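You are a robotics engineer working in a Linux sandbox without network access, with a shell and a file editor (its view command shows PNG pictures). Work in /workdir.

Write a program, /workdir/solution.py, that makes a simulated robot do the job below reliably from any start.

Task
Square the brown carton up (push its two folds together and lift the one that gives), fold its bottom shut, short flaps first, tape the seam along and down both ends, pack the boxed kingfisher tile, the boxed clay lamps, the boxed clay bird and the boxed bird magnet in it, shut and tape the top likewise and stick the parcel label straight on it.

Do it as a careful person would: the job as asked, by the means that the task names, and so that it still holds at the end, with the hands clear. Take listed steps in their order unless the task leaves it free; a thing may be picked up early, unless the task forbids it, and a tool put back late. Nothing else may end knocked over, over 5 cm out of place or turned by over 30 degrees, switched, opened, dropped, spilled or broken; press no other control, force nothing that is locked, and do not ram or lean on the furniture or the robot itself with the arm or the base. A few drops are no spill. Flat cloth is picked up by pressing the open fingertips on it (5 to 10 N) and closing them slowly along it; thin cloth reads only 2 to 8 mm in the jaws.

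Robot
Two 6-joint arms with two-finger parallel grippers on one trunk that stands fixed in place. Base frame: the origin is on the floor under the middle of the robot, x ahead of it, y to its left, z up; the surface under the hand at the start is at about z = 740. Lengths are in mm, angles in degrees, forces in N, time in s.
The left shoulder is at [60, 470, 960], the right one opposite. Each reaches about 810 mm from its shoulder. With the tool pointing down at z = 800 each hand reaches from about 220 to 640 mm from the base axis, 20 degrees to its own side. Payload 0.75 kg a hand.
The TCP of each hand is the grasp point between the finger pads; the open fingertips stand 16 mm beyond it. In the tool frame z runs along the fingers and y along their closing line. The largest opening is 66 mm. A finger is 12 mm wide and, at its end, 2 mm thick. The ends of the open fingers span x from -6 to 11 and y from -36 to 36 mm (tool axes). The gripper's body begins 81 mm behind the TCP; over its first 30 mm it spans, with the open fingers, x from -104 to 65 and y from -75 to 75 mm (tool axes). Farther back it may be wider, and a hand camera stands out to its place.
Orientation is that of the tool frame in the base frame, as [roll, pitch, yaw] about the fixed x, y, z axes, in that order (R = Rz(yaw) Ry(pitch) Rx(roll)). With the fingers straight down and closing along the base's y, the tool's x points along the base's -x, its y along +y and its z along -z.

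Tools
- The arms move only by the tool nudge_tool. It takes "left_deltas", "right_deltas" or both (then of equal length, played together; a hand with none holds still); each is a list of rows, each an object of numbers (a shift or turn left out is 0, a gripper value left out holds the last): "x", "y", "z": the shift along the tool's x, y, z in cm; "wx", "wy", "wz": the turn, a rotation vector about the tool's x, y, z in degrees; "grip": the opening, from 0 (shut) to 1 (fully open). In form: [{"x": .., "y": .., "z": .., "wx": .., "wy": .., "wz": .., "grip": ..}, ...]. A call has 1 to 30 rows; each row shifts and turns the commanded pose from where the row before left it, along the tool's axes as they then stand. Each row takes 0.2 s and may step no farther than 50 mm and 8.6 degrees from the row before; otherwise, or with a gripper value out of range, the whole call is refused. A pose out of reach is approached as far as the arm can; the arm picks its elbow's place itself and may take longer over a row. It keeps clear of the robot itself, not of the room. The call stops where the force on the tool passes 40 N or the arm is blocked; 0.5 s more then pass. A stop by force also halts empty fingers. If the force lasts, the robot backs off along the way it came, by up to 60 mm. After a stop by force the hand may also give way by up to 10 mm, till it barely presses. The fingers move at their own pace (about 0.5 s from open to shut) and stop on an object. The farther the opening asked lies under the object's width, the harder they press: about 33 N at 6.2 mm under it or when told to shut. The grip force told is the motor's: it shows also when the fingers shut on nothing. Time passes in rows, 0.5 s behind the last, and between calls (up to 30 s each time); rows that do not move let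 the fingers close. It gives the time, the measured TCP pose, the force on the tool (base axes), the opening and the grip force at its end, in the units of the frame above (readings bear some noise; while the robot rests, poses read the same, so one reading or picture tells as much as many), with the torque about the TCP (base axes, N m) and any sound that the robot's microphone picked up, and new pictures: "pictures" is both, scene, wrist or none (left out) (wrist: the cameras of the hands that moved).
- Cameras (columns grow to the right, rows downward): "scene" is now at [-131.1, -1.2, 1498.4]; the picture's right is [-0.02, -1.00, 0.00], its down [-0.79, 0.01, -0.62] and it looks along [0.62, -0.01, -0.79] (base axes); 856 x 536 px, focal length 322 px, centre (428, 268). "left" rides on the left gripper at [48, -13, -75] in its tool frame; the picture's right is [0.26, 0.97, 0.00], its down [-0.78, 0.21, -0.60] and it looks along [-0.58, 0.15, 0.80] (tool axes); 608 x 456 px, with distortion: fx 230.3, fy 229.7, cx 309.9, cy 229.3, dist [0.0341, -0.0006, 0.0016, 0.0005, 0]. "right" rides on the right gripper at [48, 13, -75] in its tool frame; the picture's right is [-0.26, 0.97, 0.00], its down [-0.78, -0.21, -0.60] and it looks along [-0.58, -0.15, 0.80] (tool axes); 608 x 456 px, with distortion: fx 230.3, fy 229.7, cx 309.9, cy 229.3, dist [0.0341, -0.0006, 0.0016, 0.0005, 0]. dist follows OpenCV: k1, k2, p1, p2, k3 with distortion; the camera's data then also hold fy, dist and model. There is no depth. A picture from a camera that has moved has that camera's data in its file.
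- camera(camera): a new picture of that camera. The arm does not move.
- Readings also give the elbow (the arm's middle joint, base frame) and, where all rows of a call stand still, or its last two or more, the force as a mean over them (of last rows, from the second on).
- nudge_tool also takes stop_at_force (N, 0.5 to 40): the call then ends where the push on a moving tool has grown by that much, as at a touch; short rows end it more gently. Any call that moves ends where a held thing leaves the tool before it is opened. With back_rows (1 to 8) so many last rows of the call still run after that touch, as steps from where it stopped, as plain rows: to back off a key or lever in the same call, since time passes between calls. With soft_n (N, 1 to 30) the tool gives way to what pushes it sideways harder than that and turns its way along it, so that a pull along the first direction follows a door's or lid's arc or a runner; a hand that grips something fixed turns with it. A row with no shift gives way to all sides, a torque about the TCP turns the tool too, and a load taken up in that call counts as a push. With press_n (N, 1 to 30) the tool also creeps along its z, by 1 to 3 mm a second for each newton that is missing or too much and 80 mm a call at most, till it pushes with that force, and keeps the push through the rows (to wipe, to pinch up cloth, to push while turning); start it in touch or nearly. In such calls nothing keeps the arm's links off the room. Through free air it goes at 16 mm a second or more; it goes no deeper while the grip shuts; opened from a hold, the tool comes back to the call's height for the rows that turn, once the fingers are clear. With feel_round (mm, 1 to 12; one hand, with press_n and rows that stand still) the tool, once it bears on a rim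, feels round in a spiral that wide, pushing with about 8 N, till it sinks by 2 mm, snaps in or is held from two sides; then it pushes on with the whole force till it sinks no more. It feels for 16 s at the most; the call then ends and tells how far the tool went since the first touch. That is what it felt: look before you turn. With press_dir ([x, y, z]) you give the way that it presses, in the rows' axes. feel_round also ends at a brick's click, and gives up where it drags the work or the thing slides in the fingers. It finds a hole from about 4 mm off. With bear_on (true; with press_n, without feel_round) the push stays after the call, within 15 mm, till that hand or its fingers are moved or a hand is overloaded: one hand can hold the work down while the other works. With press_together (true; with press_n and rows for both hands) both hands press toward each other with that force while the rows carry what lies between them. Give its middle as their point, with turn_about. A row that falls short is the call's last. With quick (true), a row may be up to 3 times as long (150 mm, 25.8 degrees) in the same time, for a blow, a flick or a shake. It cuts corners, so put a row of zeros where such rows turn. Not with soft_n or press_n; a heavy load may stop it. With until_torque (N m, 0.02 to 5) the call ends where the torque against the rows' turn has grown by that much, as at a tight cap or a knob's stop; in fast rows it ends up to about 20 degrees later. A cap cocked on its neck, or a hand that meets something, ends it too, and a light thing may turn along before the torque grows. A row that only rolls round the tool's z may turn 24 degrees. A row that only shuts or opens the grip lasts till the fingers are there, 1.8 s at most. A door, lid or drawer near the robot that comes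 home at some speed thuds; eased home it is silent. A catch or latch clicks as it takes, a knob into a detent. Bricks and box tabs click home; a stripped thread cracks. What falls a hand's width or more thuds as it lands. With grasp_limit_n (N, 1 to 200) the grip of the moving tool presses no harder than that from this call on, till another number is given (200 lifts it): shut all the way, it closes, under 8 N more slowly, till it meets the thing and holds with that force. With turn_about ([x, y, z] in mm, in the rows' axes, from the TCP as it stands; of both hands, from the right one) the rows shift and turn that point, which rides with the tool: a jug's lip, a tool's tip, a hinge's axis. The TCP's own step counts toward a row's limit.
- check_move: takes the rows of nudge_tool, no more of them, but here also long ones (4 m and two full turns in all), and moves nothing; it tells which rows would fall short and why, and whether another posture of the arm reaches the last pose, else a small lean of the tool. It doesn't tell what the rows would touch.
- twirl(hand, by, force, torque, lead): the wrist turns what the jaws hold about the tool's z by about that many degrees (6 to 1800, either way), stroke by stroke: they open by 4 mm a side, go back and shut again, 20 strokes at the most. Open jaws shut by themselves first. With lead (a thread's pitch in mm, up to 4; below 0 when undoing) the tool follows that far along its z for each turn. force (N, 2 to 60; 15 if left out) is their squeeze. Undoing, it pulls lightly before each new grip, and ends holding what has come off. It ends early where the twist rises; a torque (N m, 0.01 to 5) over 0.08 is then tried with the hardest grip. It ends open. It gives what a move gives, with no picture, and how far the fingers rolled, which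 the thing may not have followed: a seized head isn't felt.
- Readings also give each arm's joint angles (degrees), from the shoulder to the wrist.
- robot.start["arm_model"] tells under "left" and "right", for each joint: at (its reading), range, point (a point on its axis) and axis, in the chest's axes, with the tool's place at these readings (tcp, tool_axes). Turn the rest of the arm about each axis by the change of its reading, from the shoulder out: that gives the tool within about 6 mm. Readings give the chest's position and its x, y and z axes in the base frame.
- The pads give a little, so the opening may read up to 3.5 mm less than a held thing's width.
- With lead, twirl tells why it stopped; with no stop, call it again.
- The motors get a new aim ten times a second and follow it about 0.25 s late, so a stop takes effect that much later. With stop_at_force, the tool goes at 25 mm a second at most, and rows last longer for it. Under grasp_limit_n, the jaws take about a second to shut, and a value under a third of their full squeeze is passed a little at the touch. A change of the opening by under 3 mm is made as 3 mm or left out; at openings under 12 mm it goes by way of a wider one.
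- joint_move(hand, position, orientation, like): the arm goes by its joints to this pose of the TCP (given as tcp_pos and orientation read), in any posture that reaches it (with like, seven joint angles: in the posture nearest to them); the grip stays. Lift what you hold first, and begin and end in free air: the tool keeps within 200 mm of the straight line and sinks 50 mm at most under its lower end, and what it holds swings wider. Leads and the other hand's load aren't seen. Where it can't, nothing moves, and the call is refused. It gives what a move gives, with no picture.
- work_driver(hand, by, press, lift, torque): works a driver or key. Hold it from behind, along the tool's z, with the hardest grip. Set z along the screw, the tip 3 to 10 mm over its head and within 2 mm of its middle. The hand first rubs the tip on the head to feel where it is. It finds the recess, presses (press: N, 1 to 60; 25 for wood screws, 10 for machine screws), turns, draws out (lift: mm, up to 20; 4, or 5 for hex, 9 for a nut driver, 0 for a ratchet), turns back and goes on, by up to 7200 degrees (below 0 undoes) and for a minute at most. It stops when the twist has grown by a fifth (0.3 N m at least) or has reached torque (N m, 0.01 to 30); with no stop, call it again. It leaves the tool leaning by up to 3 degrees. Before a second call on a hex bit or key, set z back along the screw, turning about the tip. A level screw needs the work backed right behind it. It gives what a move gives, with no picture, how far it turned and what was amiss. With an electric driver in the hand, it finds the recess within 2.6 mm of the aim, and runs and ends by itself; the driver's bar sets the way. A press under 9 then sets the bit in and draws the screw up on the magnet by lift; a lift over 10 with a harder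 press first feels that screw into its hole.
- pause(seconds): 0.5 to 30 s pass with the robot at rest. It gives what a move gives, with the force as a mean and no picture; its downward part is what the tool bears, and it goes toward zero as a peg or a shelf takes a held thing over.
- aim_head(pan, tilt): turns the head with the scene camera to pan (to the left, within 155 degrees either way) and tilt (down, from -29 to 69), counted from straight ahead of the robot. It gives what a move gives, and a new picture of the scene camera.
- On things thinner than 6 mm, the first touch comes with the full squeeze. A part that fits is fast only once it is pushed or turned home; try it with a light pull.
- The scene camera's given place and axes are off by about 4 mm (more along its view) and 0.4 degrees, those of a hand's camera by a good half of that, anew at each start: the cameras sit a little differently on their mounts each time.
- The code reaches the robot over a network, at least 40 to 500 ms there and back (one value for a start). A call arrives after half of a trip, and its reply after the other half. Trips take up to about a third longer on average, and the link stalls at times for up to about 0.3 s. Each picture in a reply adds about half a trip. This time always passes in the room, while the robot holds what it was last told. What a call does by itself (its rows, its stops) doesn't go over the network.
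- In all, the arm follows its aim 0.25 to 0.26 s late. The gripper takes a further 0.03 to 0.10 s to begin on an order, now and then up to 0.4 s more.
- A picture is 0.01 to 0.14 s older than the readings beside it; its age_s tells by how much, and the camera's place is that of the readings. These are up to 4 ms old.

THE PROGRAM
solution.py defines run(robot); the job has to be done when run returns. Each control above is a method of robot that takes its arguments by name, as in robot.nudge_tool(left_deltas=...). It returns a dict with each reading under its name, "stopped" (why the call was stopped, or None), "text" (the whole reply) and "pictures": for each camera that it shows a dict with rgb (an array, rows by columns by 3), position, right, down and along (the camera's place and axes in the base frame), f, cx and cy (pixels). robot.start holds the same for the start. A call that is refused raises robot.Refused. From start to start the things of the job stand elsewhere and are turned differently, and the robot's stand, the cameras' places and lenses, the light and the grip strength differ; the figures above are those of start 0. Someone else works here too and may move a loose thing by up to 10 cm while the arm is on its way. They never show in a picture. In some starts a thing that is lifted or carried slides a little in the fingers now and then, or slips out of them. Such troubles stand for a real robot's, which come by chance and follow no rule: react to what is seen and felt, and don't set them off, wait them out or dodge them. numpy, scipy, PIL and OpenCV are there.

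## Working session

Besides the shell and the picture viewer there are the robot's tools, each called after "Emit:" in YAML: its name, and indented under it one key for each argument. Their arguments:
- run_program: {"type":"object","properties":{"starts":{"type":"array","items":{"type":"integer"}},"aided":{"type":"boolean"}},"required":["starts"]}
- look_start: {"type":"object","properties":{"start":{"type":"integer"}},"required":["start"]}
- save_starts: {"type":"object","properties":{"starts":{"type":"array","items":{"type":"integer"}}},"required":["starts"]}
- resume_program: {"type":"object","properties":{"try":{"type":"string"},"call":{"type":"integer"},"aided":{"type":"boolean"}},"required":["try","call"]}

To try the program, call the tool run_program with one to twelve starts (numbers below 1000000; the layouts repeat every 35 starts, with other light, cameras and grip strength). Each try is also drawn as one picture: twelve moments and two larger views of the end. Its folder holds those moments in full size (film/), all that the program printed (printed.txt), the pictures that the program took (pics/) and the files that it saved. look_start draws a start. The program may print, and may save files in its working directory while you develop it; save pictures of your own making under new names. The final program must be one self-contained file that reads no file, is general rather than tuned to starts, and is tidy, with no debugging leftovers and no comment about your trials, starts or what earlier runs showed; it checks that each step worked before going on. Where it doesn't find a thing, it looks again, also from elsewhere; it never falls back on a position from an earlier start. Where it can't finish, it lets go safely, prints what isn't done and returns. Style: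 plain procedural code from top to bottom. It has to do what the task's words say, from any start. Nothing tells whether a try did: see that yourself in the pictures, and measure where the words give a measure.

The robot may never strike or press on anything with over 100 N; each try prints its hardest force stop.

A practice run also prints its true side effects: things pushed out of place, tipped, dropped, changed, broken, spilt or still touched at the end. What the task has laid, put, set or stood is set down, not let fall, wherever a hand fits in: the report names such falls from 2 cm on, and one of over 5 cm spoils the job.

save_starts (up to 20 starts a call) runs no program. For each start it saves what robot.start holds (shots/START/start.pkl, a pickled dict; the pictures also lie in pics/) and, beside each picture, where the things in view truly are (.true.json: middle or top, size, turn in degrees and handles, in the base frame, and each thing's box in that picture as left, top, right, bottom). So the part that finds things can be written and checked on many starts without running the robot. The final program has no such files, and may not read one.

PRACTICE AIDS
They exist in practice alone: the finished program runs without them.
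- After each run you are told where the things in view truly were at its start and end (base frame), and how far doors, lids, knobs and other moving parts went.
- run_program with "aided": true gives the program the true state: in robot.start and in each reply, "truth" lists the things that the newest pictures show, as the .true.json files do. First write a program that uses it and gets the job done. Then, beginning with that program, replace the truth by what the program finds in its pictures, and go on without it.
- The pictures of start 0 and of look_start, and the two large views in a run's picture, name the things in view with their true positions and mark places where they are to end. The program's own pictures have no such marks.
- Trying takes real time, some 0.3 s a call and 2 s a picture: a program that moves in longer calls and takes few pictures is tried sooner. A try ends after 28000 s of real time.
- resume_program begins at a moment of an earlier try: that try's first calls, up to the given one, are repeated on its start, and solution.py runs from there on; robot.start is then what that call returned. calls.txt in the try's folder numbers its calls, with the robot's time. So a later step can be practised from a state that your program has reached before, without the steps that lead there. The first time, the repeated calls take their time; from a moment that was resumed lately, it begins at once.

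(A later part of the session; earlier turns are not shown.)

```bash
cd /workdir && cat src/d1_match.py src/d2_find.py
```

```text
# ---------------------------------------------------------------- matching shapes to pictures

COLOURS = {"teal": (155, 195, 0.17, 1, 0.15, 1), "red": (-15, 18, 0.35, 1, 0.15, 1), "yellow": (44, 62, 0.55, 1, 0.25, 1),
           "white": (-60, 300, 0, 0.2, 0.55, 1), "grey": (-60, 300, 0, 0.22, 0, 0.62), "blue": (198, 230, 0.33, 1, 0.15, 1),
           "orange": (18, 46, 0.62, 1, 0.25, 1), "card": (22, 52, 0.25, 0.8, 0.15, 1)}  # ranges of hue, saturation, value


def digest(view):
    """Add to a view its colours, its edges' doubled directions, and where the arms leave it free."""
    rgb = cv2.GaussianBlur(view.rgb.astype(np.float32) / 255, (0, 0), 0.6)
    view.hsv = cv2.cvtColor(rgb, cv2.COLOR_RGB2HSV)
    view.hsv[..., 0] -= 360 * (view.hsv[..., 0] > 300)
    arms = np.zeros(rgb.shape[:2], np.uint8)
    for hand, (q, width) in view.arms.items():
        middles, sizes = balls(hand, q, width)
        middles, sizes = np.vstack([middles, np.linspace(SHOULDER[hand], links(hand, q)[2], 6)]), np.r_[sizes, [55] * 6]
        for pixel, depth, size in zip(project(view, middles), (middles - view.eye) @ view.axes[:, 2], sizes):
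            if depth > 15 and np.abs(pixel).max() < 3000:
                cv2.circle(arms, tuple(map(int, pixel)), int(view.focal[0] * (size * 1.3 + 10) / depth), 1, -1)
    dark = (view.hsv[..., 2] < 0.14) | (view.hsv[..., 2] < 0.42) & (view.hsv[..., 1] < 0.33) & (np.abs(view.hsv[..., 0] - 105) > 40)
    view.free = 1 - cv2.dilate(cv2.morphologyEx(arms * dark, cv2.MORPH_OPEN, np.ones((2, 2))), np.ones((5, 5))).astype(np.float32)
    gx, gy = [cv2.Sobel(np.log(rgb + 0.12), -1, dx, 1 - dx, scale=1 / 8) for dx in (1, 0)]
    xx, yy, xy = (gx * gx).mean(2), (gy * gy).mean(2), (gx * gy).mean(2)
    steep = np.sqrt(xx + yy) + 1e-6
    view.layers = {("edges", 0): np.dstack([yy - xx, -2 * xy]) * (view.free / steep / (steep + 0.05))[..., None], ("free", 0): view.free}
    return view


def look(*names):
    return [digest(picture(name)) for name in names]


def sample(view, name, pixels, blur=0):
    """The edges, the free share or a colour's share at rows of pixels, blurred by about so many pixels."""
    level = int(np.clip(np.round(np.log2(blur + 1e-3)) + 1, 0, 6))
    if (name, 0) not in view.layers:
        view.layers[name, 0] = cv2.inRange(view.hsv, COLOURS[name][::2], COLOURS[name][1::2]) * view.free / 255
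    if (name, level) not in view.layers:
        view.layers[name, level] = cv2.GaussianBlur(view.layers[name, 0], (0, 0), 2 ** (level - 1))
    return cv2.remap(view.layers[name, level], np.clip(pixels, -9, 9999).astype(np.float32), None, cv2.INTER_LINEAR)


def outline(corners, step):
    """Points along the sides of a polygon, and the side's direction at each."""
    sides = np.roll(corners, -1, 0) - corners
    lengths = np.linalg.norm(sides, axis=1)
    count = int(lengths.sum() / step) + 1
    side, share = np.divmod(np.interp((np.arange(count) + 0.5) / count * lengths.sum(), np.r_[0, np.cumsum(lengths)], np.arange(len(sides) + 1)), 1)
    side = side.astype(int)
    return corners[side] + sides[side] * share[:, None], sides[side] / lengths[side, None]


def shape(faces, colours, step):
    """Convex faces with marks on them: points on their edges, and points within that are to have their colours."""
    faces, colours = [np.asarray(face, float) for face in faces], np.broadcast_to(colours, len(faces))
    edges, within = [outline(face, step) for face in faces], {}
    for face, colour in zip(faces, colours):
        for share in (0.85, 0.5) if colour else ():
            within.setdefault(colour, []).append(outline(face.mean(0) + (face - face.mean(0)) * share, step * 2)[0])
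    points, along = map(np.vstack, zip(*edges))
    return SimpleNamespace(faces=faces, marks={"edges": points, **{name: np.vstack(p) for name, p in within.items()}}, along=along)


def in_sight(eye, points, faces):
    """Which points no face hides from the eye."""
    seen, lines = np.ones(len(points), bool), points - eye
    for face in faces:
        sides = np.roll(face, -1, 0) - face
        normal = unit(cross(sides[0], sides[1]))
        inward = np.cross(normal, sides) / np.linalg.norm(sides, axis=1, keepdims=True)
        height, beyond = (eye - face[0]) @ normal, (points - face[0]) @ normal
        behind = np.flatnonzero(beyond * np.sign(height) < -0.4)
        through = eye + lines[behind] * (height / (height - beyond[behind]))[:, None]
        seen[behind[(through @ inward.T - (face * inward).sum(1)).min(1) > -0.5]] = False
    return seen


def edge_support(view, points, along, shifts, blur):
    """For each shift and each point: how well the picture has an edge there that runs the given way."""
    way = project(view, points + along) - project(view, points)
    double = 2 * np.arctan2(way[:, 1], way[:, 0])
    return (sample(view, "edges", project(view, points + shifts[:, None]), blur) * np.column_stack([np.cos(double), np.sin(double)])).sum(2)


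def visible(views, model, pose):
    return [{name: in_sight((view.eye - pose[0]) @ pose[1], points, model.faces) for name, points in model.marks.items()} for view in views]


def support(views, model, pose, sight, shifts, blur):
    """For each shift of a posed shape: the edge and the colour found at its marks; and how many of each are in view."""
    found, counts = np.zeros((2, len(shifts))), np.zeros(2)
    for view, seen in zip(views, sight):
        pixels = blur * view.focal[0] / np.linalg.norm(pose[0] - view.eye)
        for name, points in model.marks.items():
            if seen[name].any():
                points, kind = pose[0] + points[seen[name]] @ pose[1].T, int(name != "edges")
                if kind:
                    found[1] += sample(view, name, project(view, points + shifts[:, None]), pixels).sum(1)
                else:
                    found[0] += edge_support(view, points, model.along[seen[name]] @ pose[1].T, shifts, pixels).sum(1) * max(1, pixels / 2) ** 0.7
                counts[kind] += sample(view, "free", project(view, points[None])).sum()
    return found, counts


def fit(views, model, pose, reach, swing, plane=np.eye(3), coarse=None):
    """Shift a shape within a plane and turn it there, from coarse to fine, till it matches the views.

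    Gives its pose, and the shares of its edges and of its colours that the views show.
    """
    size, step = np.linalg.norm(model.marks["edges"], axis=1).mean(), min(max(reach / 5, 2), 8 + reach / 60)
    weights = np.array([1, 0.4 * len(model.marks["edges"]) / max(1, sum(map(len, model.marks.values())) - len(model.marks["edges"]))])
    best, used = [(0, pose)], coarse or views
    while step > 0.25:
        across, turns = np.arange(-round(reach / step), round(reach / step) + 1) * step, int(np.ceil(np.radians(swing) * size / step))
        shifts, found = np.stack(np.meshgrid(across, across, 0), -1).reshape(-1, 3) @ plane.T, []
        for _, (p, rotation) in best:
            sights = {}
            for angle in np.linspace(-swing, swing, 2 * turns + 1):
                turned, key = (p, turn(plane[:, 2] * angle) @ rotation), round(angle / 40)
                sights[key] = sights.get(key) or visible(used, model, turned)
                worth = weights @ support(used, model, turned, sights[key], shifts, step * 0.55)[0]
                found += [(worth[k], (p + shifts[k], turned[1])) for k in np.argsort(-worth)[:1 + len(shifts) // 300]]
        best = []
        for worth, (p, rotation) in sorted(found, key=lambda item: -item[0])[:300]:
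            if len(best) < step - 1.5 * bool(best) and all(np.linalg.norm(p - q) + np.linalg.norm(rotation - r) * size > 3 * step for _, (q, r) in best) or not best:
                best.append((worth, (p, rotation)))
        used, step = views, step / 2
        reach, swing = 2 * step, min(swing, np.degrees(2 * step / size))
    pose = best[0][1]
    found, counts = support(views, model, pose, visible(views, model, pose), np.zeros((1, 3)), 0.5)
    return pose, found[:, 0] / (counts + 10)


# ---------------------------------------------------------------- the things' shapes

def good_shape(good):
    """A coloured box whose top shows a picture on white and a name on the box's colour."""
    faces, (length, width, height) = list((good_faces(good) - good.middle) @ rot_z(good.az)), good.size / 2
    if good.way:
        return shape(faces, good.colour, 4)
    tops = [oblong(-length, -0.08 * length, -width, width, height), oblong(-0.08 * length, length, -width, width, height)]
    return shape(tops + faces[1:], ["white"] + [good.colour] * 5, 4)


def gun_shape():
    """The ends of the roll, of its hub and of the roller, and the handle."""
    ends = [disc(x, y, side * z, radius) for side in (1, -1) for x, y, z, radius in ((39, 7.5, 24, 55), (39, 7.5, 25, 37), (143.5, -52.5, 25, 14))]
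    low, high = oblong(-151, -22, -26, -8, -15), oblong(-151, -22, -26, -8, 15)
    handle = [low, high] + [[low[k - 1], low[k], high[k], high[k - 1]] for k in range(4)]
    return shape(ends + handle, ["orange", "blue", ""] * 2 + ["blue"] * 6, 5)


def label_shape():
    return shape([oblong(-57, 57, -38, 38, 0)], "white", 4)


def feeder_shape():
    """The label and the top of its feeder."""
    return shape([oblong(-57, 57, -38, 38, 0), oblong(-25, 86, -59, 59, -0.6)], ["white", "grey"], 4)


def carton_shape(box):
    if box.shear < 10:
        return shape([oblong(-102, 42, -126.5, 126.5, 7), oblong(48, 252, -126.5, 126.5, 10.5), oblong(-105, 255, -50, 50, 11)], "card", 9)
    return shape((carton_faces(box) - box.middle) @ rot_z(box.az), "card", 9)


# ---------------------------------------------------------------- finding the things

def worth(match):
    """One figure for how well a shape matched: about 0.6 where it lies, 0.3 elsewhere."""
    return match[1] @ [1, 0.25]


def pose_of(thing):
    return thing.middle, rot_z(thing.az)


def note(thing, pose):
    """Give a thing its new place. Tells how far it has moved."""
    turned, shift = wrap(azimuth(pose[1][:, 0]) - thing.az), np.linalg.norm(pose[0] - thing.middle)
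    thing.middle, thing.az = pose[0], thing.az + turned
    return max(shift, 1.5 * abs(turned))


def seek(views, model, thing, swing, reach=130):
    """Match a shape near a thing's last place, or farther off if it fits clearly better there."""
    near = fit(views, model, pose_of(thing), 20, 15)
    far = fit(views, model, pose_of(thing), reach, swing) if worth(near) < 0.62 else near
    return far if worth(far) > worth(near) + 0.07 else near


def lookout(hand, point, number=0):
    """Joint angles at which a hand, from a place on its own side, looks at a point."""
    place = np.array([(330, 300, 1090), (480, 330, 1060), (300, 170, 1150)][number]) * [1, -MIRROR[hand], 1] + Y * np.clip(point[1], -100, 200)
    postures = [posture(hand, (place, tool(point - place, x=rot_z(az) @ X) @ rot_y(12))) for az in range(0, 360, 30)]
    return max(postures, key=lambda q: -99 if q is None else min(margin(q), q[4], 30) - np.abs(q - ARM[hand].q).sum() / 50)


def step_aside(hands, point, number=0):
    """Take hands out of the scene camera's way, open them and turn their cameras to a point."""
    travel(**{hand: lookout(hand, point, number) for hand in hands}, grip={hand: 66 for hand in hands})


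def look_from_aside(hands, point, number=0):
    step_aside(hands, point, number)
    return look("scene", *hands)


def refind(thing, model, swing, hands, movable, least=0.42):
    """Look for a thing again, from elsewhere too if it doesn't show and hands may move. Tells how far it has moved."""
    NOW.views = look("scene", *hands)
    match = seek(NOW.views, model, thing, swing)
    for number in range(3 * bool(movable)):
        if worth(match) < least:
            NOW.views = look_from_aside(movable, thing.middle, number)
            match = seek(NOW.views, model, thing, swing, 130 + 80 * number)
    report(thing, match)  # DEV
    if worth(match) < least and movable:
        raise Failed("a thing was not found")
    return note(thing, match[0]) if worth(match) >= least else 0


def discover(views, thing, model, swing):
    """Find a thing within a wide part of the table by the scene view, then closely by the views nearest to it."""
    pose, _ = fit(views[-1:], model, pose_of(thing), 240, swing)
    near = [view for view in views[:-1] if np.all(np.abs(project(view, pose[0]) - view.middle) < view.middle - 40)]
    match = fit(sorted(near, key=lambda view: np.linalg.norm(view.eye - pose[0]))[:6] + views[-1:], model, pose, 8, 6)
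    report(thing, match)  # DEV
    if worth(match) > 0.4:
        note(thing, match[0])
    else:
        refind(thing, model, swing, (), HANDS)


def find_all(views):
    """The carton lies ahead, the goods to its left, the gun and the label to its right."""
    views = [digest(view) for view in views]
    NOW.origin, NOW.box = np.array([450, 100]), carton_state([450, 100], -90, "sleeve", 2)
    discover(views, NOW.box, carton_shape(NOW.box), 30)
    x, y = NOW.origin = NOW.box.middle[:2]
    NOW.edge_height, NOW.gun_place, NOW.packed = None, None, {}
    NOW.gun = SimpleNamespace(middle=np.array([x, y - 350, BOARD + 29]), az=0)
    NOW.label = SimpleNamespace(middle=np.array([x, y - 480, BOARD + 75]), az=0)
    NOW.goods = {name: good_state(name, np.array([x, y + 290, BOARD]), 0) for name in GOODS}
    discover(views, NOW.gun, gun_shape(), 45)
    discover(views, NOW.label, feeder_shape(), 45)
    NOW.board = NOW.label.middle + rot_z(NOW.label.az) @ Y * BOARD_BESIDE_LABEL, rot_z(NOW.label.az)
    for good in NOW.goods.values():
        discover(views, good, good_shape(good), 180)


def find_gun():
    return refind(NOW.gun, gun_shape(), 60, ["right"], ["right"])


def find_fallen_gun(near):
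    """Find the gun that has slipped, on its board or on the table."""
    NOW.views = look_from_aside(HANDS, np.r_[near[:2], TABLE])
    match = max((fit(NOW.views, gun_shape(), (np.r_[near[:2], level + 29], np.eye(3)), 200, 180) for level in (TABLE, BOARD)), key=worth)
    report(NOW.gun, match)  # DEV
    if worth(match) < 0.42:
        raise Failed("the gun was not found")
    note(NOW.gun, match[0])


def find_label():
    return refind(NOW.label, feeder_shape(), 60, ["right"], ["right"])


def find_good(name):
    return refind(NOW.goods[name], good_shape(NOW.goods[name]), 180, ["left"], ["left"])


def in_carton(point):
    return NOW.box.stance == "upright" and np.all(np.abs((point - NOW.box.middle) @ rot_z(NOW.box.az))[:2] < (LONG, WIDE))


def find_fallen(name, near):
    """Find a good that has slipped or tipped: where it lies, on which of its faces, and on the table or a board."""
    for number in range(3):
        NOW.views, options = look_from_aside(HANDS, np.r_[near[:2], TABLE], number), []
        for way, level in itertools.product(range(4), (TABLE + 3, BOARD)):
            good = good_state(name, np.r_[near[:2], level], 0, way)
            options.append((fit(NOW.views, good_shape(good), pose_of(good), 110 + 70 * number, 90 if way else 180), good))
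        others = [other for key, other in {**NOW.packed, **NOW.goods}.items() if key != name] + [NOW.label]
        free = [(match, good) for match, good in options if all(np.linalg.norm((match[0][0] - other.middle)[:2]) > 30 for other in others)]
        match, good = max(free or options, key=lambda option: worth(option[0]))
        report(good, match)  # DEV
        if worth(match) > 0.42 and match[1][0] > 0.25:
            note(good, match[0])
            NOW.goods[name] = good
            return
    raise Failed("the " + name + " was not found")


def find_flat():
    return refind(NOW.box, carton_shape(NOW.box), 30, HANDS, HANDS)


def match_shear(box, shears, reach):
    """Find the carton's place together with the angle at which its walls stand, first among given angles."""
    pose = pose_of(box)
    for _ in range(2):
        matches = []
        for box.shear in shears:
            matches.append(fit(NOW.views, carton_shape(box), pose, reach, reach / 2.5))
        best = np.argmax([worth(match) for match in matches])
        box.shear, pose = shears[best], matches[best][0]
        shears, reach = box.shear + (shears[1] - shears[0]) * np.linspace(-0.5, 0.5, 5), 8
    report(box, matches[best])  # DEV
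    note(box, pose)
    return worth(matches[best])


def find_sleeve():
    """Find the lying, squared carton. Tells how far the flap to be pinched has moved."""
    before, NOW.views = flap_grip(), look("scene", *HANDS)
    if match_shear(NOW.box, np.arange(50, 115, 12), 35) < 0.4:
        raise Failed("the squared carton was not found")
    return np.linalg.norm(flap_grip() - before)


def find_stood():
    """Find the carton just stood up, whose walls may not be square yet."""
    NOW.views = look_from_aside(HANDS, lid()[0])
    note(NOW.box, seek(NOW.views, carton_shape(NOW.box), NOW.box, 45, 160)[0])
    if match_shear(NOW.box, np.arange(78, 99, 5), 12) < 0.42:
        raise Failed("the carton does not stand")


def match_flap(views, box, k):
    """Set a flap to the angle at which its edges show best."""
    angles, found, before = np.arange(-105, 88 if k > 1 else 135, 1.5), [], box.flaps[k]
    for box.flaps[k] in angles:
        faces, total = carton_faces(box), 0
        points, along = outline(faces[4 + k], 7)
        for view in views:
            seen = in_sight(view.eye, points, faces) & (outside(points, (faces[4 + k, :2].mean(0), rot_z(box.az), 110 * np.eye(3)[int(k < 2)])) > 25)
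            if seen.any():
                blur = 1.5 * view.focal[0] / np.linalg.norm(faces[4 + k, 2] - view.eye)
                total += edge_support(view, points[seen], along[seen], np.zeros((1, 3)), blur).sum()
        found.append(total)
    box.flaps[k] = angles[np.argmax(np.array(found) - np.minimum(np.abs(angles - before) / 8, 7))]


def find_carton(movable=HANDS):
    return refind(NOW.box, carton_shape(NOW.box), 45, HANDS, movable)


def watch_taping():
    """Follow the gun in the hand, and the carton if it has clearly moved: the hands and the gun hide much of it."""
    find_held_gun(20, 0.03)
    match = seek(NOW.views, carton_shape(NOW.box), NOW.box, 45)
    report(NOW.box, match)  # DEV
    before = pose_of(NOW.box)
    if worth(match) > 0.42 and note(NOW.box, match[0]) < 9:
        note(NOW.box, before)


def find_flaps(*numbers):
    """Find the carton, and the angles of the flaps that were just bent."""
    box = NOW.box
    find_carton()
    for k in numbers:
        match_flap(NOW.views, box, k)
    note(box, fit(NOW.views, carton_shape(box), pose_of(box), 6, 4)[0])
    report(box)  # DEV


def find_long_flaps():
    """The long flaps' angles show from the carton's ends, and only with no hand over it."""
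    step_aside(HANDS, lid()[0])
    find_flaps(2, 3)


def find_carton_anew(hands):
    """Find the carton after a mishap, which may have left it in the stance before or after the one it was meant to have."""
    box, stances, options = NOW.box, list(STANCES), []
    NOW.views, number = look_from_aside(hands, box.middle + Z * 60), stances.index(box.stance)
    if box.stance == "sleeve":
        options = [carton_state(box.middle, box.az, "sleeve", shear) for shear in (2, 60, 75, 90)] + [carton_state(work_place(), -90, "bottom up")]
    elif box.stance != "bottom up" and not NOW.packed:
        options = [carton_state(box.middle, box.az, stance) for stance in stances[number - 1:number + 2] if stance != box.stance]
    matches = [fit(NOW.views, carton_shape(option), pose_of(option), 130, 45) for option in [box] + options]
    best = np.argmax([worth(match) for match in matches] + 0.04 * np.eye(len(matches))[0])
    NOW.box = box = ([box] + options)[best]
    report(box, matches[best])  # DEV
    note(box, matches[best][0])
    if not STANCES[box.stance][0] and not box.taped:
        if box.stance == "bottom up" and max(box.flaps) < 25:
            match_shear(box, np.arange(78, 99, 5), 12)
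        for k in (2, 3, 0, 1):
            if k > 1 or max(box.flaps[2:]) < 25:
                match_flap(NOW.views, box, k)
        report(box)  # DEV


def in_hand(hand, model, axes, middle, reach, swing):
    """Match a held thing, which may have slid and turned between the pads: its axes and middle in the tool's frame."""
    p, rotation = where(hand)
    plane = rotation[:, [2, 0, 1]]
    match = fit(NOW.views, model, (p + rotation @ middle, rotation @ axes), reach, swing, plane)
    match = fit(NOW.views, model, match[0], 4, 3, match[0][1])
    match = fit(NOW.views, model, match[0], 4, 3, plane)
    return rotation.T @ match[0][1], rotation.T @ (match[0][0] - p), worth(match)


def find_held_gun(swing=50, trust=0):
    """Match the gun near where it lay in the hand, or farther off if it fits better there by more than that place is trusted."""
    NOW.views = look("scene", *HANDS)
    near, far = [in_hand("right", gun_shape(), NOW.held.axes, NOW.held.middle, *search) for search in ((6, 6), (30, swing))]
    axes, middle, found = far if far[2] > near[2] + trust else near
    if opening("right") < 15:
        raise Failed("the gun has left the hand")
    if found > 0.35:
        grip_gun(axes, middle)
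    report_gun(found)  # DEV


def holds_good(name):
    return abs(opening("left") - NOW.goods[name].size[1] + 1.5) < 5


def find_held_good(name):
    """Note the grip on a good as the newest views show it. Tells how far it has slid."""
    good = NOW.goods[name]
    if not holds_good(name):
        raise Failed("the " + name + " has left the hand")
    axes, middle, found = in_hand("left", good_shape(good), good.grip[1].T, TIP - good.grip[1].T @ good.grip[0], 20, 30)
    before, seen = good.grip, (axes.T @ (TIP - middle), axes.T)
    report_good(name, before, seen, found)  # DEV
    good.grip = seen if found > 0.35 else before
    return np.linalg.norm(good.grip[0] - before[0])


def find_packed(name):
    """See that a good lies where it was set down, else find where it has got to."""
    good, NOW.views = NOW.goods[name], look("scene", "left")
    match = fit(NOW.views[1:], good_shape(good), pose_of(good), 25, 25)
    report(good, match)  # DEV
    if worth(match) > 0.42:
        note(good, match[0])
    else:
        find_fallen(name, lid()[0])


def taped_share():
    """The shares of the left end, the seam and the right end that show tape: it is more orange than the card beside it."""
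    (top, e, m), edge, faces = lid(), LONG + 1.75, carton_faces(NOW.box)
    along = np.r_[np.linspace(-34, -10, 5) - edge, np.linspace(-96, 96, 17), np.linspace(10, 34, 5) + edge]
    middles = top + np.outer(np.clip(along, -edge, edge), e) - np.outer(np.maximum(np.abs(along) - edge, 0), Z)
    normals = np.where(np.abs(along)[:, None] > edge, np.outer(np.sign(along), e), Z)
    points, taped = middles[:, None] + np.outer([-55, -45, -12, -6, 6, 12, 45, 55], m), np.zeros(len(along), bool)
    for view in NOW.views:
        pixels, sight = project(view, points), view.eye - middles
        light = np.log(cv2.GaussianBlur(view.rgb, (0, 0), 0.8).astype(np.float32) + 10)
        view.layers["tint", 0] = light[..., 0] - light[..., 2]
        tint = sample(view, "tint", pixels)
        shown = (sample(view, "free", pixels).min(1) > 0.9) & ((sight * normals).sum(1) > 0.15 * np.linalg.norm(sight, axis=1))
        taped |= shown & in_sight(view.eye, middles, faces) & (tint[:, 2:6].min(1) - np.median(tint[:, [0, 1, 6, 7]], axis=1) > 0.3)
    return np.array([taped[:5].mean(), taped[5:-5].mean(), taped[-5:].mean()])


def taped_parts():
    """Look, from elsewhere too, whether the left end, the whole seam and the right end are taped."""
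    shares = np.zeros(3)
    for number in range(2):
        if not all(shares > (0.79, 0.95, 0.79)):
            NOW.views = look_from_aside(HANDS, lid()[0] - Z * 20, number)
            note(NOW.box, fit(NOW.views, carton_shape(NOW.box), pose_of(NOW.box), 8, 5)[0])
            shares = np.maximum(shares, taped_share())
            log("tape", shares * 100);dump("tape", NOW.views)  # DEV
    return shares > (0.79, 0.95, 0.79)


def find_held_label():
    """How far the label in the right hand is turned to the side and set off to the side, seen from above."""
    NOW.views, (p, rotation), matches = look("scene", "left"), where("right"), []
    across = unit(cross(rotation[:, 2], Z))
    for droop in (4, 13, 22, 31):
        along = turn(across * -droop) @ rotation[:, 2]
        axes = np.column_stack([along, -across, cross(along, -across)])
        matches.append(fit(NOW.views, label_shape(), (p + rotation @ TIP + along * 38, axes), 16, 14, axes))
    (middle, axes), _ = match = max(matches, key=worth)
    report_label(match, across, middle - p)  # DEV
    if worth(match) < 0.3:
        ARM["right"].holds = None
        raise Failed("the label is not in the hand")
    return np.degrees(np.arcsin(axes[:, 0] @ across)), (middle - p) @ across


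def label_is_straight():
    """Look for the label on the carton's top."""
    top, _, m = lid()
    NOW.views = look_from_aside(HANDS, top)
    note(NOW.box, fit(NOW.views, carton_shape(NOW.box), pose_of(NOW.box), 20, 10)[0])
    match = fit(NOW.views, label_shape(), (lid()[0] - m * 32, rot_z(NOW.box.az)), 35, 25)
    log("label on top w %.2f" % worth(match), (match[0][0] - lid()[0]) @ rot_z(NOW.box.az), wrap(azimuth(match[0][1][:, 0]) - NOW.box.az));dump("end", NOW.views)  # DEV
    return worth(match) > 0.4 and abs(wrap(azimuth(match[0][1][:, 0]) - NOW.box.az)) < 6
```

```bash
cd /workdir && cat src/b_camera.py; cat dev/h.py dev/rep.py; cat tmp/fp.py
```

```text
# ---------------------------------------------------------------- the cameras

SURVEY = np.array([[39, 19, 80, -12, 77, 2], [75, -17, 137, -61, 70, -32], [51, -13, 111, -9, 47, 37],
                   [42, 3, 96, 9, 47, 154], [33, 36, 60, -2, 89, 108], [-8, 29, 81, 28, 109, 23],
                   [5, -24, 156, 77, 42, 59], [-48, -35, 155, 51, 56, 63]], float)  # varied postures over the table
CAMERA_DOUBT = {"scene": [0.4] * 3 + [4] * 3, "left": [0.25] * 3 + [2.5] * 3 + [2] * 6,
                "right": [0.25] * 3 + [2.5] * 3 + [2] * 6}  # turn and shift on the mount, then the joints' offsets


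def camera_pose(view, error):
    """Where a camera truly was, given its error on the mount and its arm's joint offsets."""
    p, rotation = view.mount
    p, rotation = p + rotation @ error[3:6], rotation @ turn(error[:3])
    if view.name == "scene":
        return p, rotation
    tcp, axes = forward(view.name, view.q + error[6:])
    return tcp + axes @ p, axes @ rotation


def picture(name):
    """A new picture, with its camera's lens and true pose."""
    data = call("camera", camera=name)["pictures"][name]
    u, _, v = np.linalg.svd(np.column_stack([data["right"], data["down"], data["along"]]))
    view = SimpleNamespace(name=name, rgb=np.ascontiguousarray(data["rgb"], np.uint8),
                           focal=np.array([data["f"], data.get("fy", data["f"])]),
                           middle=np.array([data["cx"], data["cy"]]), lens=np.array(data.get("dist", np.zeros(5)), float),
                           mount=(np.array(data["position"], float), u @ v),
                           arms={hand: (joints(hand), opening(hand)) for hand in HANDS})
    if name in HANDS:
        view.q = joints(name) - ARM[name].offset
        tcp, axes = forward(name, view.q)
        view.mount = axes.T @ (view.mount[0] - tcp), axes.T @ view.mount[1]
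    view.eye, view.axes = camera_pose(view, NOW.error[name])
    return view


def distort(view, x, y):
    k1, k2, p1, p2, k3 = view.lens
    r = np.minimum(x * x + y * y, 9)
    gain = 1 + r * (k1 + r * (k2 + r * k3))
    return x * gain + 2 * p1 * x * y + p2 * (r + 2 * x * x), y * gain + p1 * (r + 2 * y * y) + 2 * p2 * x * y


def project(view, points):
    """The pixels of points; far outside the picture for points behind the camera."""
    local = (points - view.eye) @ view.axes
    depth = np.maximum(local[..., 2], 1e-3)
    return np.stack(distort(view, local[..., 0] / depth, local[..., 1] / depth), -1) * view.focal + view.middle


def rays(view, pixels):
    """The lines of sight through pixels, in the camera's axes, at depth 1."""
    seen = (np.asarray(pixels, float) - view.middle) / view.focal
    true = seen.copy()
    for _ in range(8):
        true += seen - np.stack(distort(view, true[..., 0], true[..., 1]), -1)
    return np.concatenate([true, np.ones_like(true[..., :1])], -1)


def landmarks(views):
    """Spots that three or more views show: per sighting the view, the spot's number and the line of sight."""
    sift, lines, marks, pairs = cv2.SIFT_create(1300, contrastThreshold=0.015), [], [], []
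    for view in views:
        light = cv2.erode(cv2.GaussianBlur(view.rgb.max(2), (0, 0), 1.5), np.ones((7, 7))) > 55
        spots, mark = sift.detectAndCompute(cv2.cvtColor(view.rgb, cv2.COLOR_RGB2GRAY), light.astype(np.uint8))
        lines.append(rays(view, np.array([spot.pt for spot in spots]).reshape(-1, 2)))
        marks.append(np.sqrt(mark / mark.sum(1, keepdims=True)) if spots else None)
    first = np.cumsum([0] + [len(line) for line in lines])
    for i, a in enumerate(views):
        for j, b in enumerate(views[:i]):
            if min(len(lines[i]), len(lines[j])) < 12:
                continue
            alike = marks[i] @ marks[j].T
            best, (second, top) = alike.argmax(1), np.partition(alike, -2, axis=1)[:, -2:].T
            mine = np.flatnonzero((1 - top < 0.64 * (1 - second)) & (alike.argmax(0)[best] == np.arange(len(best))))
            normal = np.cross(lines[i][mine] @ a.axes.T, b.eye - a.eye)
            other = lines[j][best[mine]] @ b.axes.T
            mine = mine[np.abs((normal * other).sum(1)) < 0.15 * np.linalg.norm(normal, axis=1) * np.linalg.norm(other, axis=1)]
            if len(mine) >= 12:
                good = cv2.findEssentialMat(lines[i][mine, :2], lines[j][best[mine], :2], np.eye(3), cv2.RANSAC, 0.99, 0.005)[1]
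                if good is not None and good.sum() >= 12:
                    mine = mine[good.ravel() > 0]
                    pairs.append([first[i] + mine, first[j] + best[mine]])
    if not pairs:
        raise Failed("the cameras show too little to find their places")
    pairs = np.hstack(pairs)
    count, spot = connected_components(sparse.coo_matrix((np.ones(pairs.shape[1]), pairs), (first[-1],) * 2), directed=False)
    seer = np.repeat(np.arange(len(views)), np.diff(first))
    sightings, seers = np.bincount(spot), np.bincount(np.unique(spot * 100 + seer) // 100, minlength=count)
    keep = ((sightings >= 3) & (sightings == seers))[spot]
    return seer[keep], np.unique(spot[keep], return_inverse=True)[1], np.vstack(lines)[keep]


def block_matrix(values, column, columns):
    """A sparse matrix that has each small block of values in rows of its own, at the block column given."""
    return sparse.bsr_matrix((values, column, np.arange(len(values) + 1)),
                             (len(values) * values.shape[1], columns * values.shape[2])).tocsr()


def calibrate(views):
    """Find the joints' offsets and the cameras' errors that make all views agree (bundle adjustment)."""
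    seer, spot, line = landmarks(views)
    doubt = np.concatenate(list(CAMERA_DOUBT.values()))
    part = {"scene": slice(0, 6), "left": slice(6, 18), "right": slice(18, 30)}
    error, count, focal = np.zeros(30), spot.max() + 1, np.array([view.focal[0] for view in views])[seer]

    def summed(values):
        total = np.zeros((count,) + values.shape[1:])
        np.add.at(total, spot, values)
        return total

    for step in range(14):
        effect = np.zeros((len(views), 6, 30))
        for i, view in enumerate(views):
            view.eye, view.axes = camera_pose(view, error[part[view.name]])
            for k in np.arange(30)[part[view.name]]:
                eye, axes = camera_pose(view, (error + 1e-3 * np.eye(30)[k])[part[view.name]])
                effect[i, :, k] = np.r_[(axes @ view.axes.T)[[2, 0, 1], [1, 2, 0]], eye - view.eye] / 1e-3
        eye, axes = np.array([v.eye for v in views])[seer], np.array([v.axes for v in views])[seer]
        if step == 0:
            along = np.einsum("nij,nj->ni", axes, line) / np.linalg.norm(line, axis=1, keepdims=True)
            across = np.eye(3) - along[:, :, None] * along[:, None]
            points = np.linalg.solve(summed(across) + 1e-4 * np.eye(3),
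                                     summed(across @ eye[..., None]) + 1e-4 * np.array([[500], [0], [TABLE]]))[..., 0]
        offset = points[spot] - eye
        local = np.einsum("nji,nj->ni", axes, offset)
        depth = np.maximum(local[:, 2:], 30)
        wrong = (local[:, :2] / depth - line[:, :2]) * focal[:, None]
        weight = (local[:, 2] > 30) / np.sqrt(max(0.7, 12 * 0.55 ** step) ** 2 + (wrong ** 2).sum(1))
        slope = np.concatenate([np.tile(np.eye(2), (len(spot), 1, 1)), (-local[:, :2] / depth)[..., None]], 2)
        by_point = np.einsum("nij,nkj->nik", slope, axes) * (focal * weight / depth[:, 0])[:, None, None]
        by_view = block_matrix(np.concatenate([np.cross(by_point, offset[:, None]), -by_point], 2), seer, len(views))
        by_error, rest = by_view @ effect.reshape(-1, 30), (wrong * weight[:, None]).ravel()
        ease = block_matrix(np.linalg.inv(summed(by_point.transpose(0, 2, 1) @ by_point) + 1e-6 * np.eye(3)), np.arange(count), count)
        by_point = block_matrix(by_point, spot, count)
        shared, pull = by_point.T @ by_error, by_point.T @ rest
        change = -np.linalg.solve(by_error.T @ by_error - shared.T @ (ease @ shared) + np.diag(doubt ** -2.0),
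                                  by_error.T @ rest - shared.T @ (ease @ pull) + error / doubt ** 2)
        error += change
        points -= (ease @ (pull + shared @ change)).reshape(-1, 3)
    NOW.error = {name: error[part[name]] for name in part}
    for view in views:
        view.eye, view.axes = camera_pose(view, NOW.error[view.name])
    NOW.calibration = np.median(np.linalg.norm(wrong, axis=1)), points  # DEV


def survey():
    """Look at the table from many postures and calibrate arms and cameras by it. Gives the views."""
    NOW.error = {name: np.zeros(len(doubt)) for name, doubt in CAMERA_DOUBT.items()}
    call("aim_head", pan=0, tilt=50)
    views = []
    for q in SURVEY:
        swing(q, q, rest=3)
        views += [picture(hand) for hand in HANDS]
    views.append(picture("scene"))
    calibrate(views)
    for hand in HANDS:
        ARM[hand].offset = NOW.error[hand][6:]
        ARM[hand].q = ARM[hand].q + ARM[hand].offset
    return views
# dev harness: loads src/*.py into this namespace, logs calls, saves state for resume
import glob as _g, pickle, os, sys, time, copy
for _f in sorted(_g.glob('/workdir/src/*.py')): exec(compile(open(_f).read(),_f,'exec'))
np.set_printoptions(precision=1,suppress=True,linewidth=220)
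_call=call;_play=play
VERB=[False]
def _save():
    d={k:v for k,v in NOW.__dict__.items() if k not in('robot','views')}
    with open('states.pkl','ab') as f: pickle.dump((NOW.n,d,ARM),f)
def call(name,**k):
    r=_call(name,**k);NOW.n+=1
    for t in r.get('truth',[]) or []: NOW.T[t['name']]=dict(t,n=NOW.n)
    NOW.read.pop('truth',None)
    if 'out of reach' in r['text']: print('%3d'%NOW.n,'SHORT',[l for l in r['text'].split('\n') if 'out of reach' in l])
    if 'sound' in r['text'].lower() and VERB[0]: print([l for l in r['text'].split('\n') if 'sound' in l.lower()])
    if r.get('stopped'): print('%3d'%NOW.n,'STOPPED',r['stopped'][:150])
    if name!='nudge_tool': _save()
    return r
def play(paths,**k):
    ok=_play(paths,**k);_save()
    if VERB[0]: print('%3d'%NOW.n,' | '.join('%s tip %s miss %s F %s g %.1f'%(h[0],where(h,ARM[h].push_at),miss(h,ARM[h].push_at),force(h),opening(h)) for h in paths))
    return ok
_jaws=jaws
def jaws(*a,**k):
    _jaws(*a,**k);_save()
def begin(robot,resume=None):
    wake(robot);NOW.n=0;NOW.T={t['name']:dict(t,n=0) for t in robot.start.get('truth',[]) or []}
    NOW.read.pop('truth',None);NOW.read.pop('arm_model',None)
    if resume:
        f=open('/workdir/runs/%s/states.pkl'%resume[0],'rb');got=None
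        try:
            while True:
                d=pickle.load(f)
                if d[0]==resume[1]: got=d
        except EOFError: pass
        NOW.__dict__.update(got[1]);ARM.update(got[2]);_save()
        for a in ARM.values(): a.__dict__.setdefault('holds',None)
        NOW.box.__dict__.setdefault('taped',False)
        if not hasattr(NOW,'board'): NOW.board=NOW.label.middle+rot_z(NOW.label.az)@Y*201,rot_z(NOW.label.az)
        for k,v in dict(edge_height=8.6,gun_place=None,packed={},flaws=[]).items(): NOW.__dict__.setdefault(k,v)
        for k,g in list(getattr(NOW,'goods',{}).items()):
            if not hasattr(g,'way'): NOW.goods[k]=good_state(k,np.r_[g.middle[:2],BOARD],g.az)
def ck(name=''):
    _save();print('%s:%d'%(name,NOW.n),end=' ');log('== CK',name,'t',NOW.read['time'])
def peek(cam='scene'):
    r=call('camera',camera=cam);T=r.get('truth',[]) or []
    sh=lambda n:n.replace('brown carton ','').replace(' bottom flap','B').replace(' top flap','T').replace('front','f').replace('back','b').replace('left','l').replace('right','r').replace(' wall','W')
    print('%3d'%NOW.n,'LOOK',cam[0],' '.join('%s=%g'%(sh(t['name']),t['now']) for t in sorted(T,key=lambda t:t['name']) if 'now' in t and abs(t['now'])>0.5),*['C %s yaw %g tilt %g'%(np.array(t['centre']).astype(int),t['yaw'],t['tilt']) for t in T if t['name']=='brown carton'])
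    return r['pictures'][cam]
def known(st):
    off={1:([-.17,-.18,.33,.58,-.76,-2.51],[-.28,.16,-.02,.76,-.75,1.62]),7:([.23,-.41,.49,.01,-2.1,-2.93],[-.73,.25,-.22,1.34,-.15,-.79])}[st]
    for h,o in zip(HANDS,off): ARM[h].offset=np.array(o);rebase(h)
# dev reports: compare vision with truth (if aided), dump views for offline work
import inspect
def log(*a):
    with open('log.txt','a') as f: print('%3d'%NOW.n,*a,file=f)
def dump(kind,V,**extra):
    out=[]
    for i,v in enumerate(V):
        f='v%03d_%d_%s.png'%(NOW.n,i,v.name);cv2.imwrite(f,v.rgb[:,:,::-1]);w=SimpleNamespace(**{k:x for k,x in vars(v).items() if k not in('hsv','free','layers')});w.rgb=f;out.append(w)
    with open('looks.pkl','ab') as f: pickle.dump(dict(n=NOW.n,kind=kind,views=out,truth=copy.deepcopy(NOW.T),prior=copy.deepcopy({k:getattr(NOW,k,None) for k in('box','gun','held','packed','goods','label','origin','pinch')}),**extra),f)
def fresh(n):
    t=NOW.T.get(n);return t if t and t['n']>NOW.n-4 else None
def report(thing,match=None):
    st=[f.function for f in inspect.stack()[1:4]];who=[f for f in st if f.startswith(('find_','check_','watch_'))][0]
    if match is None:
        sh=lambda n:n[13:].replace(' bottom flap','B').replace(' top flap','T').replace('front','f').replace('back','b').replace('left','l').replace('right','r').replace(' wall','W')
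        return log('   flaps',thing.flaps,' '.join('%s=%.0f'%(sh(n),t['now']) for n,t in sorted(NOW.T.items()) if 'now' in t and fresh(n) and abs(t['now'])>1.5 and n[13:] not in('back wall','right wall')))
    (p,R),q=match;az=azimuth(R[:,0]);name=None
    if hasattr(thing,'stance'): name='brown carton'
    else:
        c=[(np.linalg.norm(np.array(t['centre'])-p),n) for n,t in NOW.T.items() if 'centre' in t and n.startswith(('boxed','blue tape','parcel')) or n=='brown carton']
        if c: name=min(c)[1]
    t=NOW.T.get(name);err=''
    if t:
        c=np.array(t['centre'],float)
        if getattr(thing,'stance','') in('bottom up','upright'): m=rot_z(t['yaw']+90)@X;c=min((c+s*m*WIDE for s in(1,-1)),key=lambda x:np.linalg.norm((x-p)[:2]))
        err='%s err %s %.1f tilt %.0f%s'%(name[-6:],(p-c)[:2],wrap(az-t['yaw'],90),t['tilt'],'' if fresh(name) else ' stale')
    log(who,getattr(thing,'stance',''),'sh%d'%thing.shear if hasattr(thing,'shear') else '','w %.2f (%.2f)'%(worth(match),q[0]),'at',p[:2].astype(int),'%.0f'%az,'moved',(p-thing.middle)[:2].round().astype(int),'%.0f'%wrap(az-thing.az),err)
    if who!='find_all': dump(who,NOW.views,thing=copy.deepcopy(thing),match=match)
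def report_gun(found):
    s='';T=fresh('blue tape gun')
    if T:
        p,R=where('right');w=R.T@(np.array(T['centre'])-np.array(T['handles'][0]));s='true %.1f'%azimuth(w[[0,2]])
    log('held gun w %.2f pitch %.1f'%(found,gun_pitch()),s,'grip',-NOW.held.axes.T@NOW.held.middle,'g',opening('right'));dump('held gun',NOW.views)
def report_good(name,grip,seen,found):
    log('held',name,'w %.2f'%found,'slid',seen[0]-grip[0],turn_of(grip[1].T@seen[1]),'g',opening('left'));dump('held good',NOW.views,name=name,grip=list(grip))
def report_label(match,across,off):
    t=fresh('parcel label');p,R=where('right');log('held label w %.2f twist %.1f aside %.1f'%(worth(match),np.degrees(np.arcsin(match[0][1][:,0]@across)),off@across),'err',t and (match[0][0]-np.array(t['centre']),t['yaw'],t['tilt']),'box az %.1f'%NOW.box.az);dump('held label',NOW.views)
def trouble():
    import traceback
    x=sys.exc_info()[1];print('\n%d MISHAP'%NOW.n,x,[(a.name,a.lineno) for a in traceback.extract_tb(x.__traceback__) if 'e_steps' in a.filename][-2:])
_find_all=find_all
def find_all(views):
    dump('survey',views);log('calib px %.2f n %d'%(NOW.calibration[0],len(NOW.calibration[1])),[NOW.error[h][6:] for h in HANDS]);NOW.calibration=None;_find_all(views)
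# usage: fp.py run n:cam[:x0,y0,w] ... -> tmp/a.png  (pictures of a run of the final build; n = picture number)
import sys,glob,cv2,numpy as np
run=sys.argv[1];ims=[]
for a in sys.argv[2:]:
    if ':' not in a: run=a;continue
    n,cam,*c=a.split(':');F=glob.glob('/workdir/runs/%s/pics/*_%s.png'%(run,{'s':'scene','l':'left','r':'right'}[cam]))
    num=lambda f:int(f.split('/')[-1].split('_')[0])
    f=min(F,key=lambda f:abs(num(f)-int(n)));im=cv2.imread(f)
    if cam=='s' or c:
        x0,y0,w=map(int,c[0].split(',')) if c else (290,90,340);im=im[y0:y0+w*3//4,x0:x0+w]
    im=cv2.resize(im,(440,330),interpolation=cv2.INTER_AREA if im.shape[1]>440 else cv2.INTER_CUBIC);cv2.putText(im,str(num(f)),(4,18),0,.6,(255,0,255),2);ims.append(im)
k=min(3,len(ims));ims+=[0*ims[0]]*(-len(ims)%k)
cv2.imwrite('/workdir/tmp/a.png',np.vstack([np.hstack(ims[i:i+k]) for i in range(0,len(ims),k)]))
```

```bash
cd /workdir && ls runs/095_start1030 runs/095_start1030/pics | tail -60 | tr '\n' ' '; cat runs/095_start1030/printed.txt; sed -n 405,435p runs/095_start1030/calls.txt | cut -c1-160; python tmp/fp.py 095_start1030 446:s:100,60,400 447:l 451:s:100,60,400 452:l 459:s:100,60,400 460:l
```

```text
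398_scene.json 398_scene.png 399_left.json 399_left.png 403_scene.json 403_scene.png 404_left.json 404_left.png 412_scene.json 412_scene.png 413_left.json 413_left.png 414_right.json 414_right.png 423_scene.json 423_scene.png 424_left.json 424_left.png 427_scene.json 427_scene.png 428_left.json 428_left.png 438_scene.json 438_scene.png 439_left.json 439_left.png 440_right.json 440_right.png 446_scene.json 446_scene.png 447_left.json 447_left.png 451_scene.json 451_scene.png 452_left.json 452_left.png 459_scene.json 459_scene.png 460_left.json 460_left.png 461_right.json 461_right.png 468_scene.json 468_scene.png 469_left.json 469_left.png 470_right.json 470_right.png 477_scene.json 477_scene.png 478_left.json 478_left.png 479_right.json 479_right.png 486_scene.json 486_scene.png 487_left.json 487_left.png 488_right.json 488_right.png Stopped: a pose is out of reach
Not done: pack the boxed bird magnet, fold the top shut, tape the top, stick the label on, look the label over
405 680.1 s nudge_tool
406 682.1 s nudge_tool
407 684.7 s nudge_tool
408 688.9 s nudge_tool
409 689.0 s camera
410 689.2 s camera
411 689.4 s camera
412 691.7 s nudge_tool
413 693.9 s nudge_tool
414 696.3 s nudge_tool
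415 697.6 s nudge_tool
416 700.4 s nudge_tool
417 700.5 s camera
418 700.6 s camera
419 704.3 s nudge_tool
420 706.1 s nudge_tool
421 707.7 s nudge_tool
422 707.8 s camera
423 708.1 s camera
424 710.3 s nudge_tool
425 711.3 s nudge_tool
426 712.3 s nudge_tool
427 714.9 s nudge_tool
428 717.3 s nudge_tool
429 720.1 s nudge_tool
430 720.2 s camera
431 720.4 s camera
432 720.6 s camera
433 726.5 s nudge_tool
434 727.5 s nudge_tool
435 728.5 s nudge_tool
```

View /workdir/tmp/a.png

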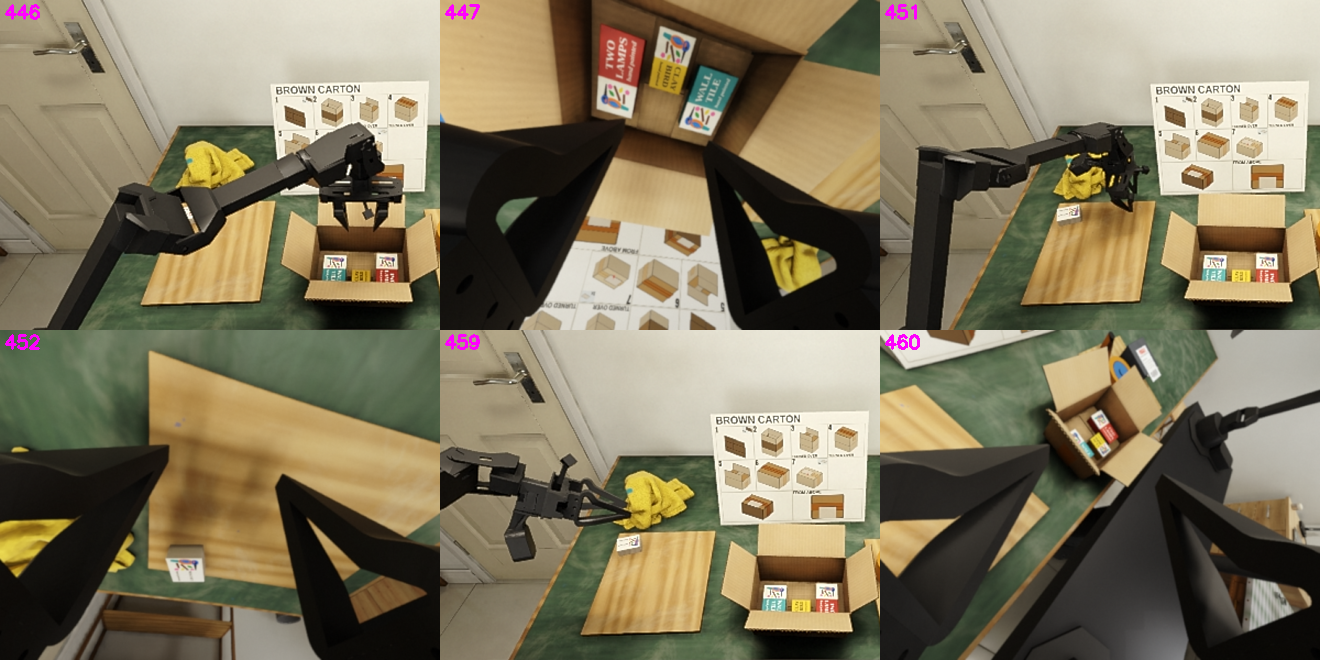

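```bash
cd /workdir && ls runs/095_start1030; cat runs/095_start1030/pics/452_left.json; echo; ls runs/095_start1030/pics/*scene.png | sed 's/.*\///;s/_.*//' | tr '\n' ' '; python tmp/fp.py 095_start1030 0:s:100,60,400 370:s:100,60,400 398:s:100,60,400 423:s:100,60,400 427:s:100,60,400 438:s:100,60,400
```

```text
calls.txt
film
film.png
pics
printed.txt
solution.py
{"position": [558.1, 234.3, 897.3], "right": [-0.9678, -0.2513, 0.0139], "down": [-0.1857, 0.7503, 0.6345], "along": [-0.1699, 0.6115, -0.7728], "f": 230.3, "cx": 309.9, "cy": 229.3, "fy": 229.7, "dist": [0.0341, -0.0006, 0.0016, 0.0005, 0], "model": "radial", "age_s": 0.126}
000 001 033 038 047 053 062 068 097 104 115 132 136 146 150 161 165 174 178 183 192 207 211 227 236 242 269 276 280 289 293 297 301 310 314 319 328 332 336 345 349 354 362 367 375 380 390 398 403 412 423 427 438 446 451 459 468 477 486 
```

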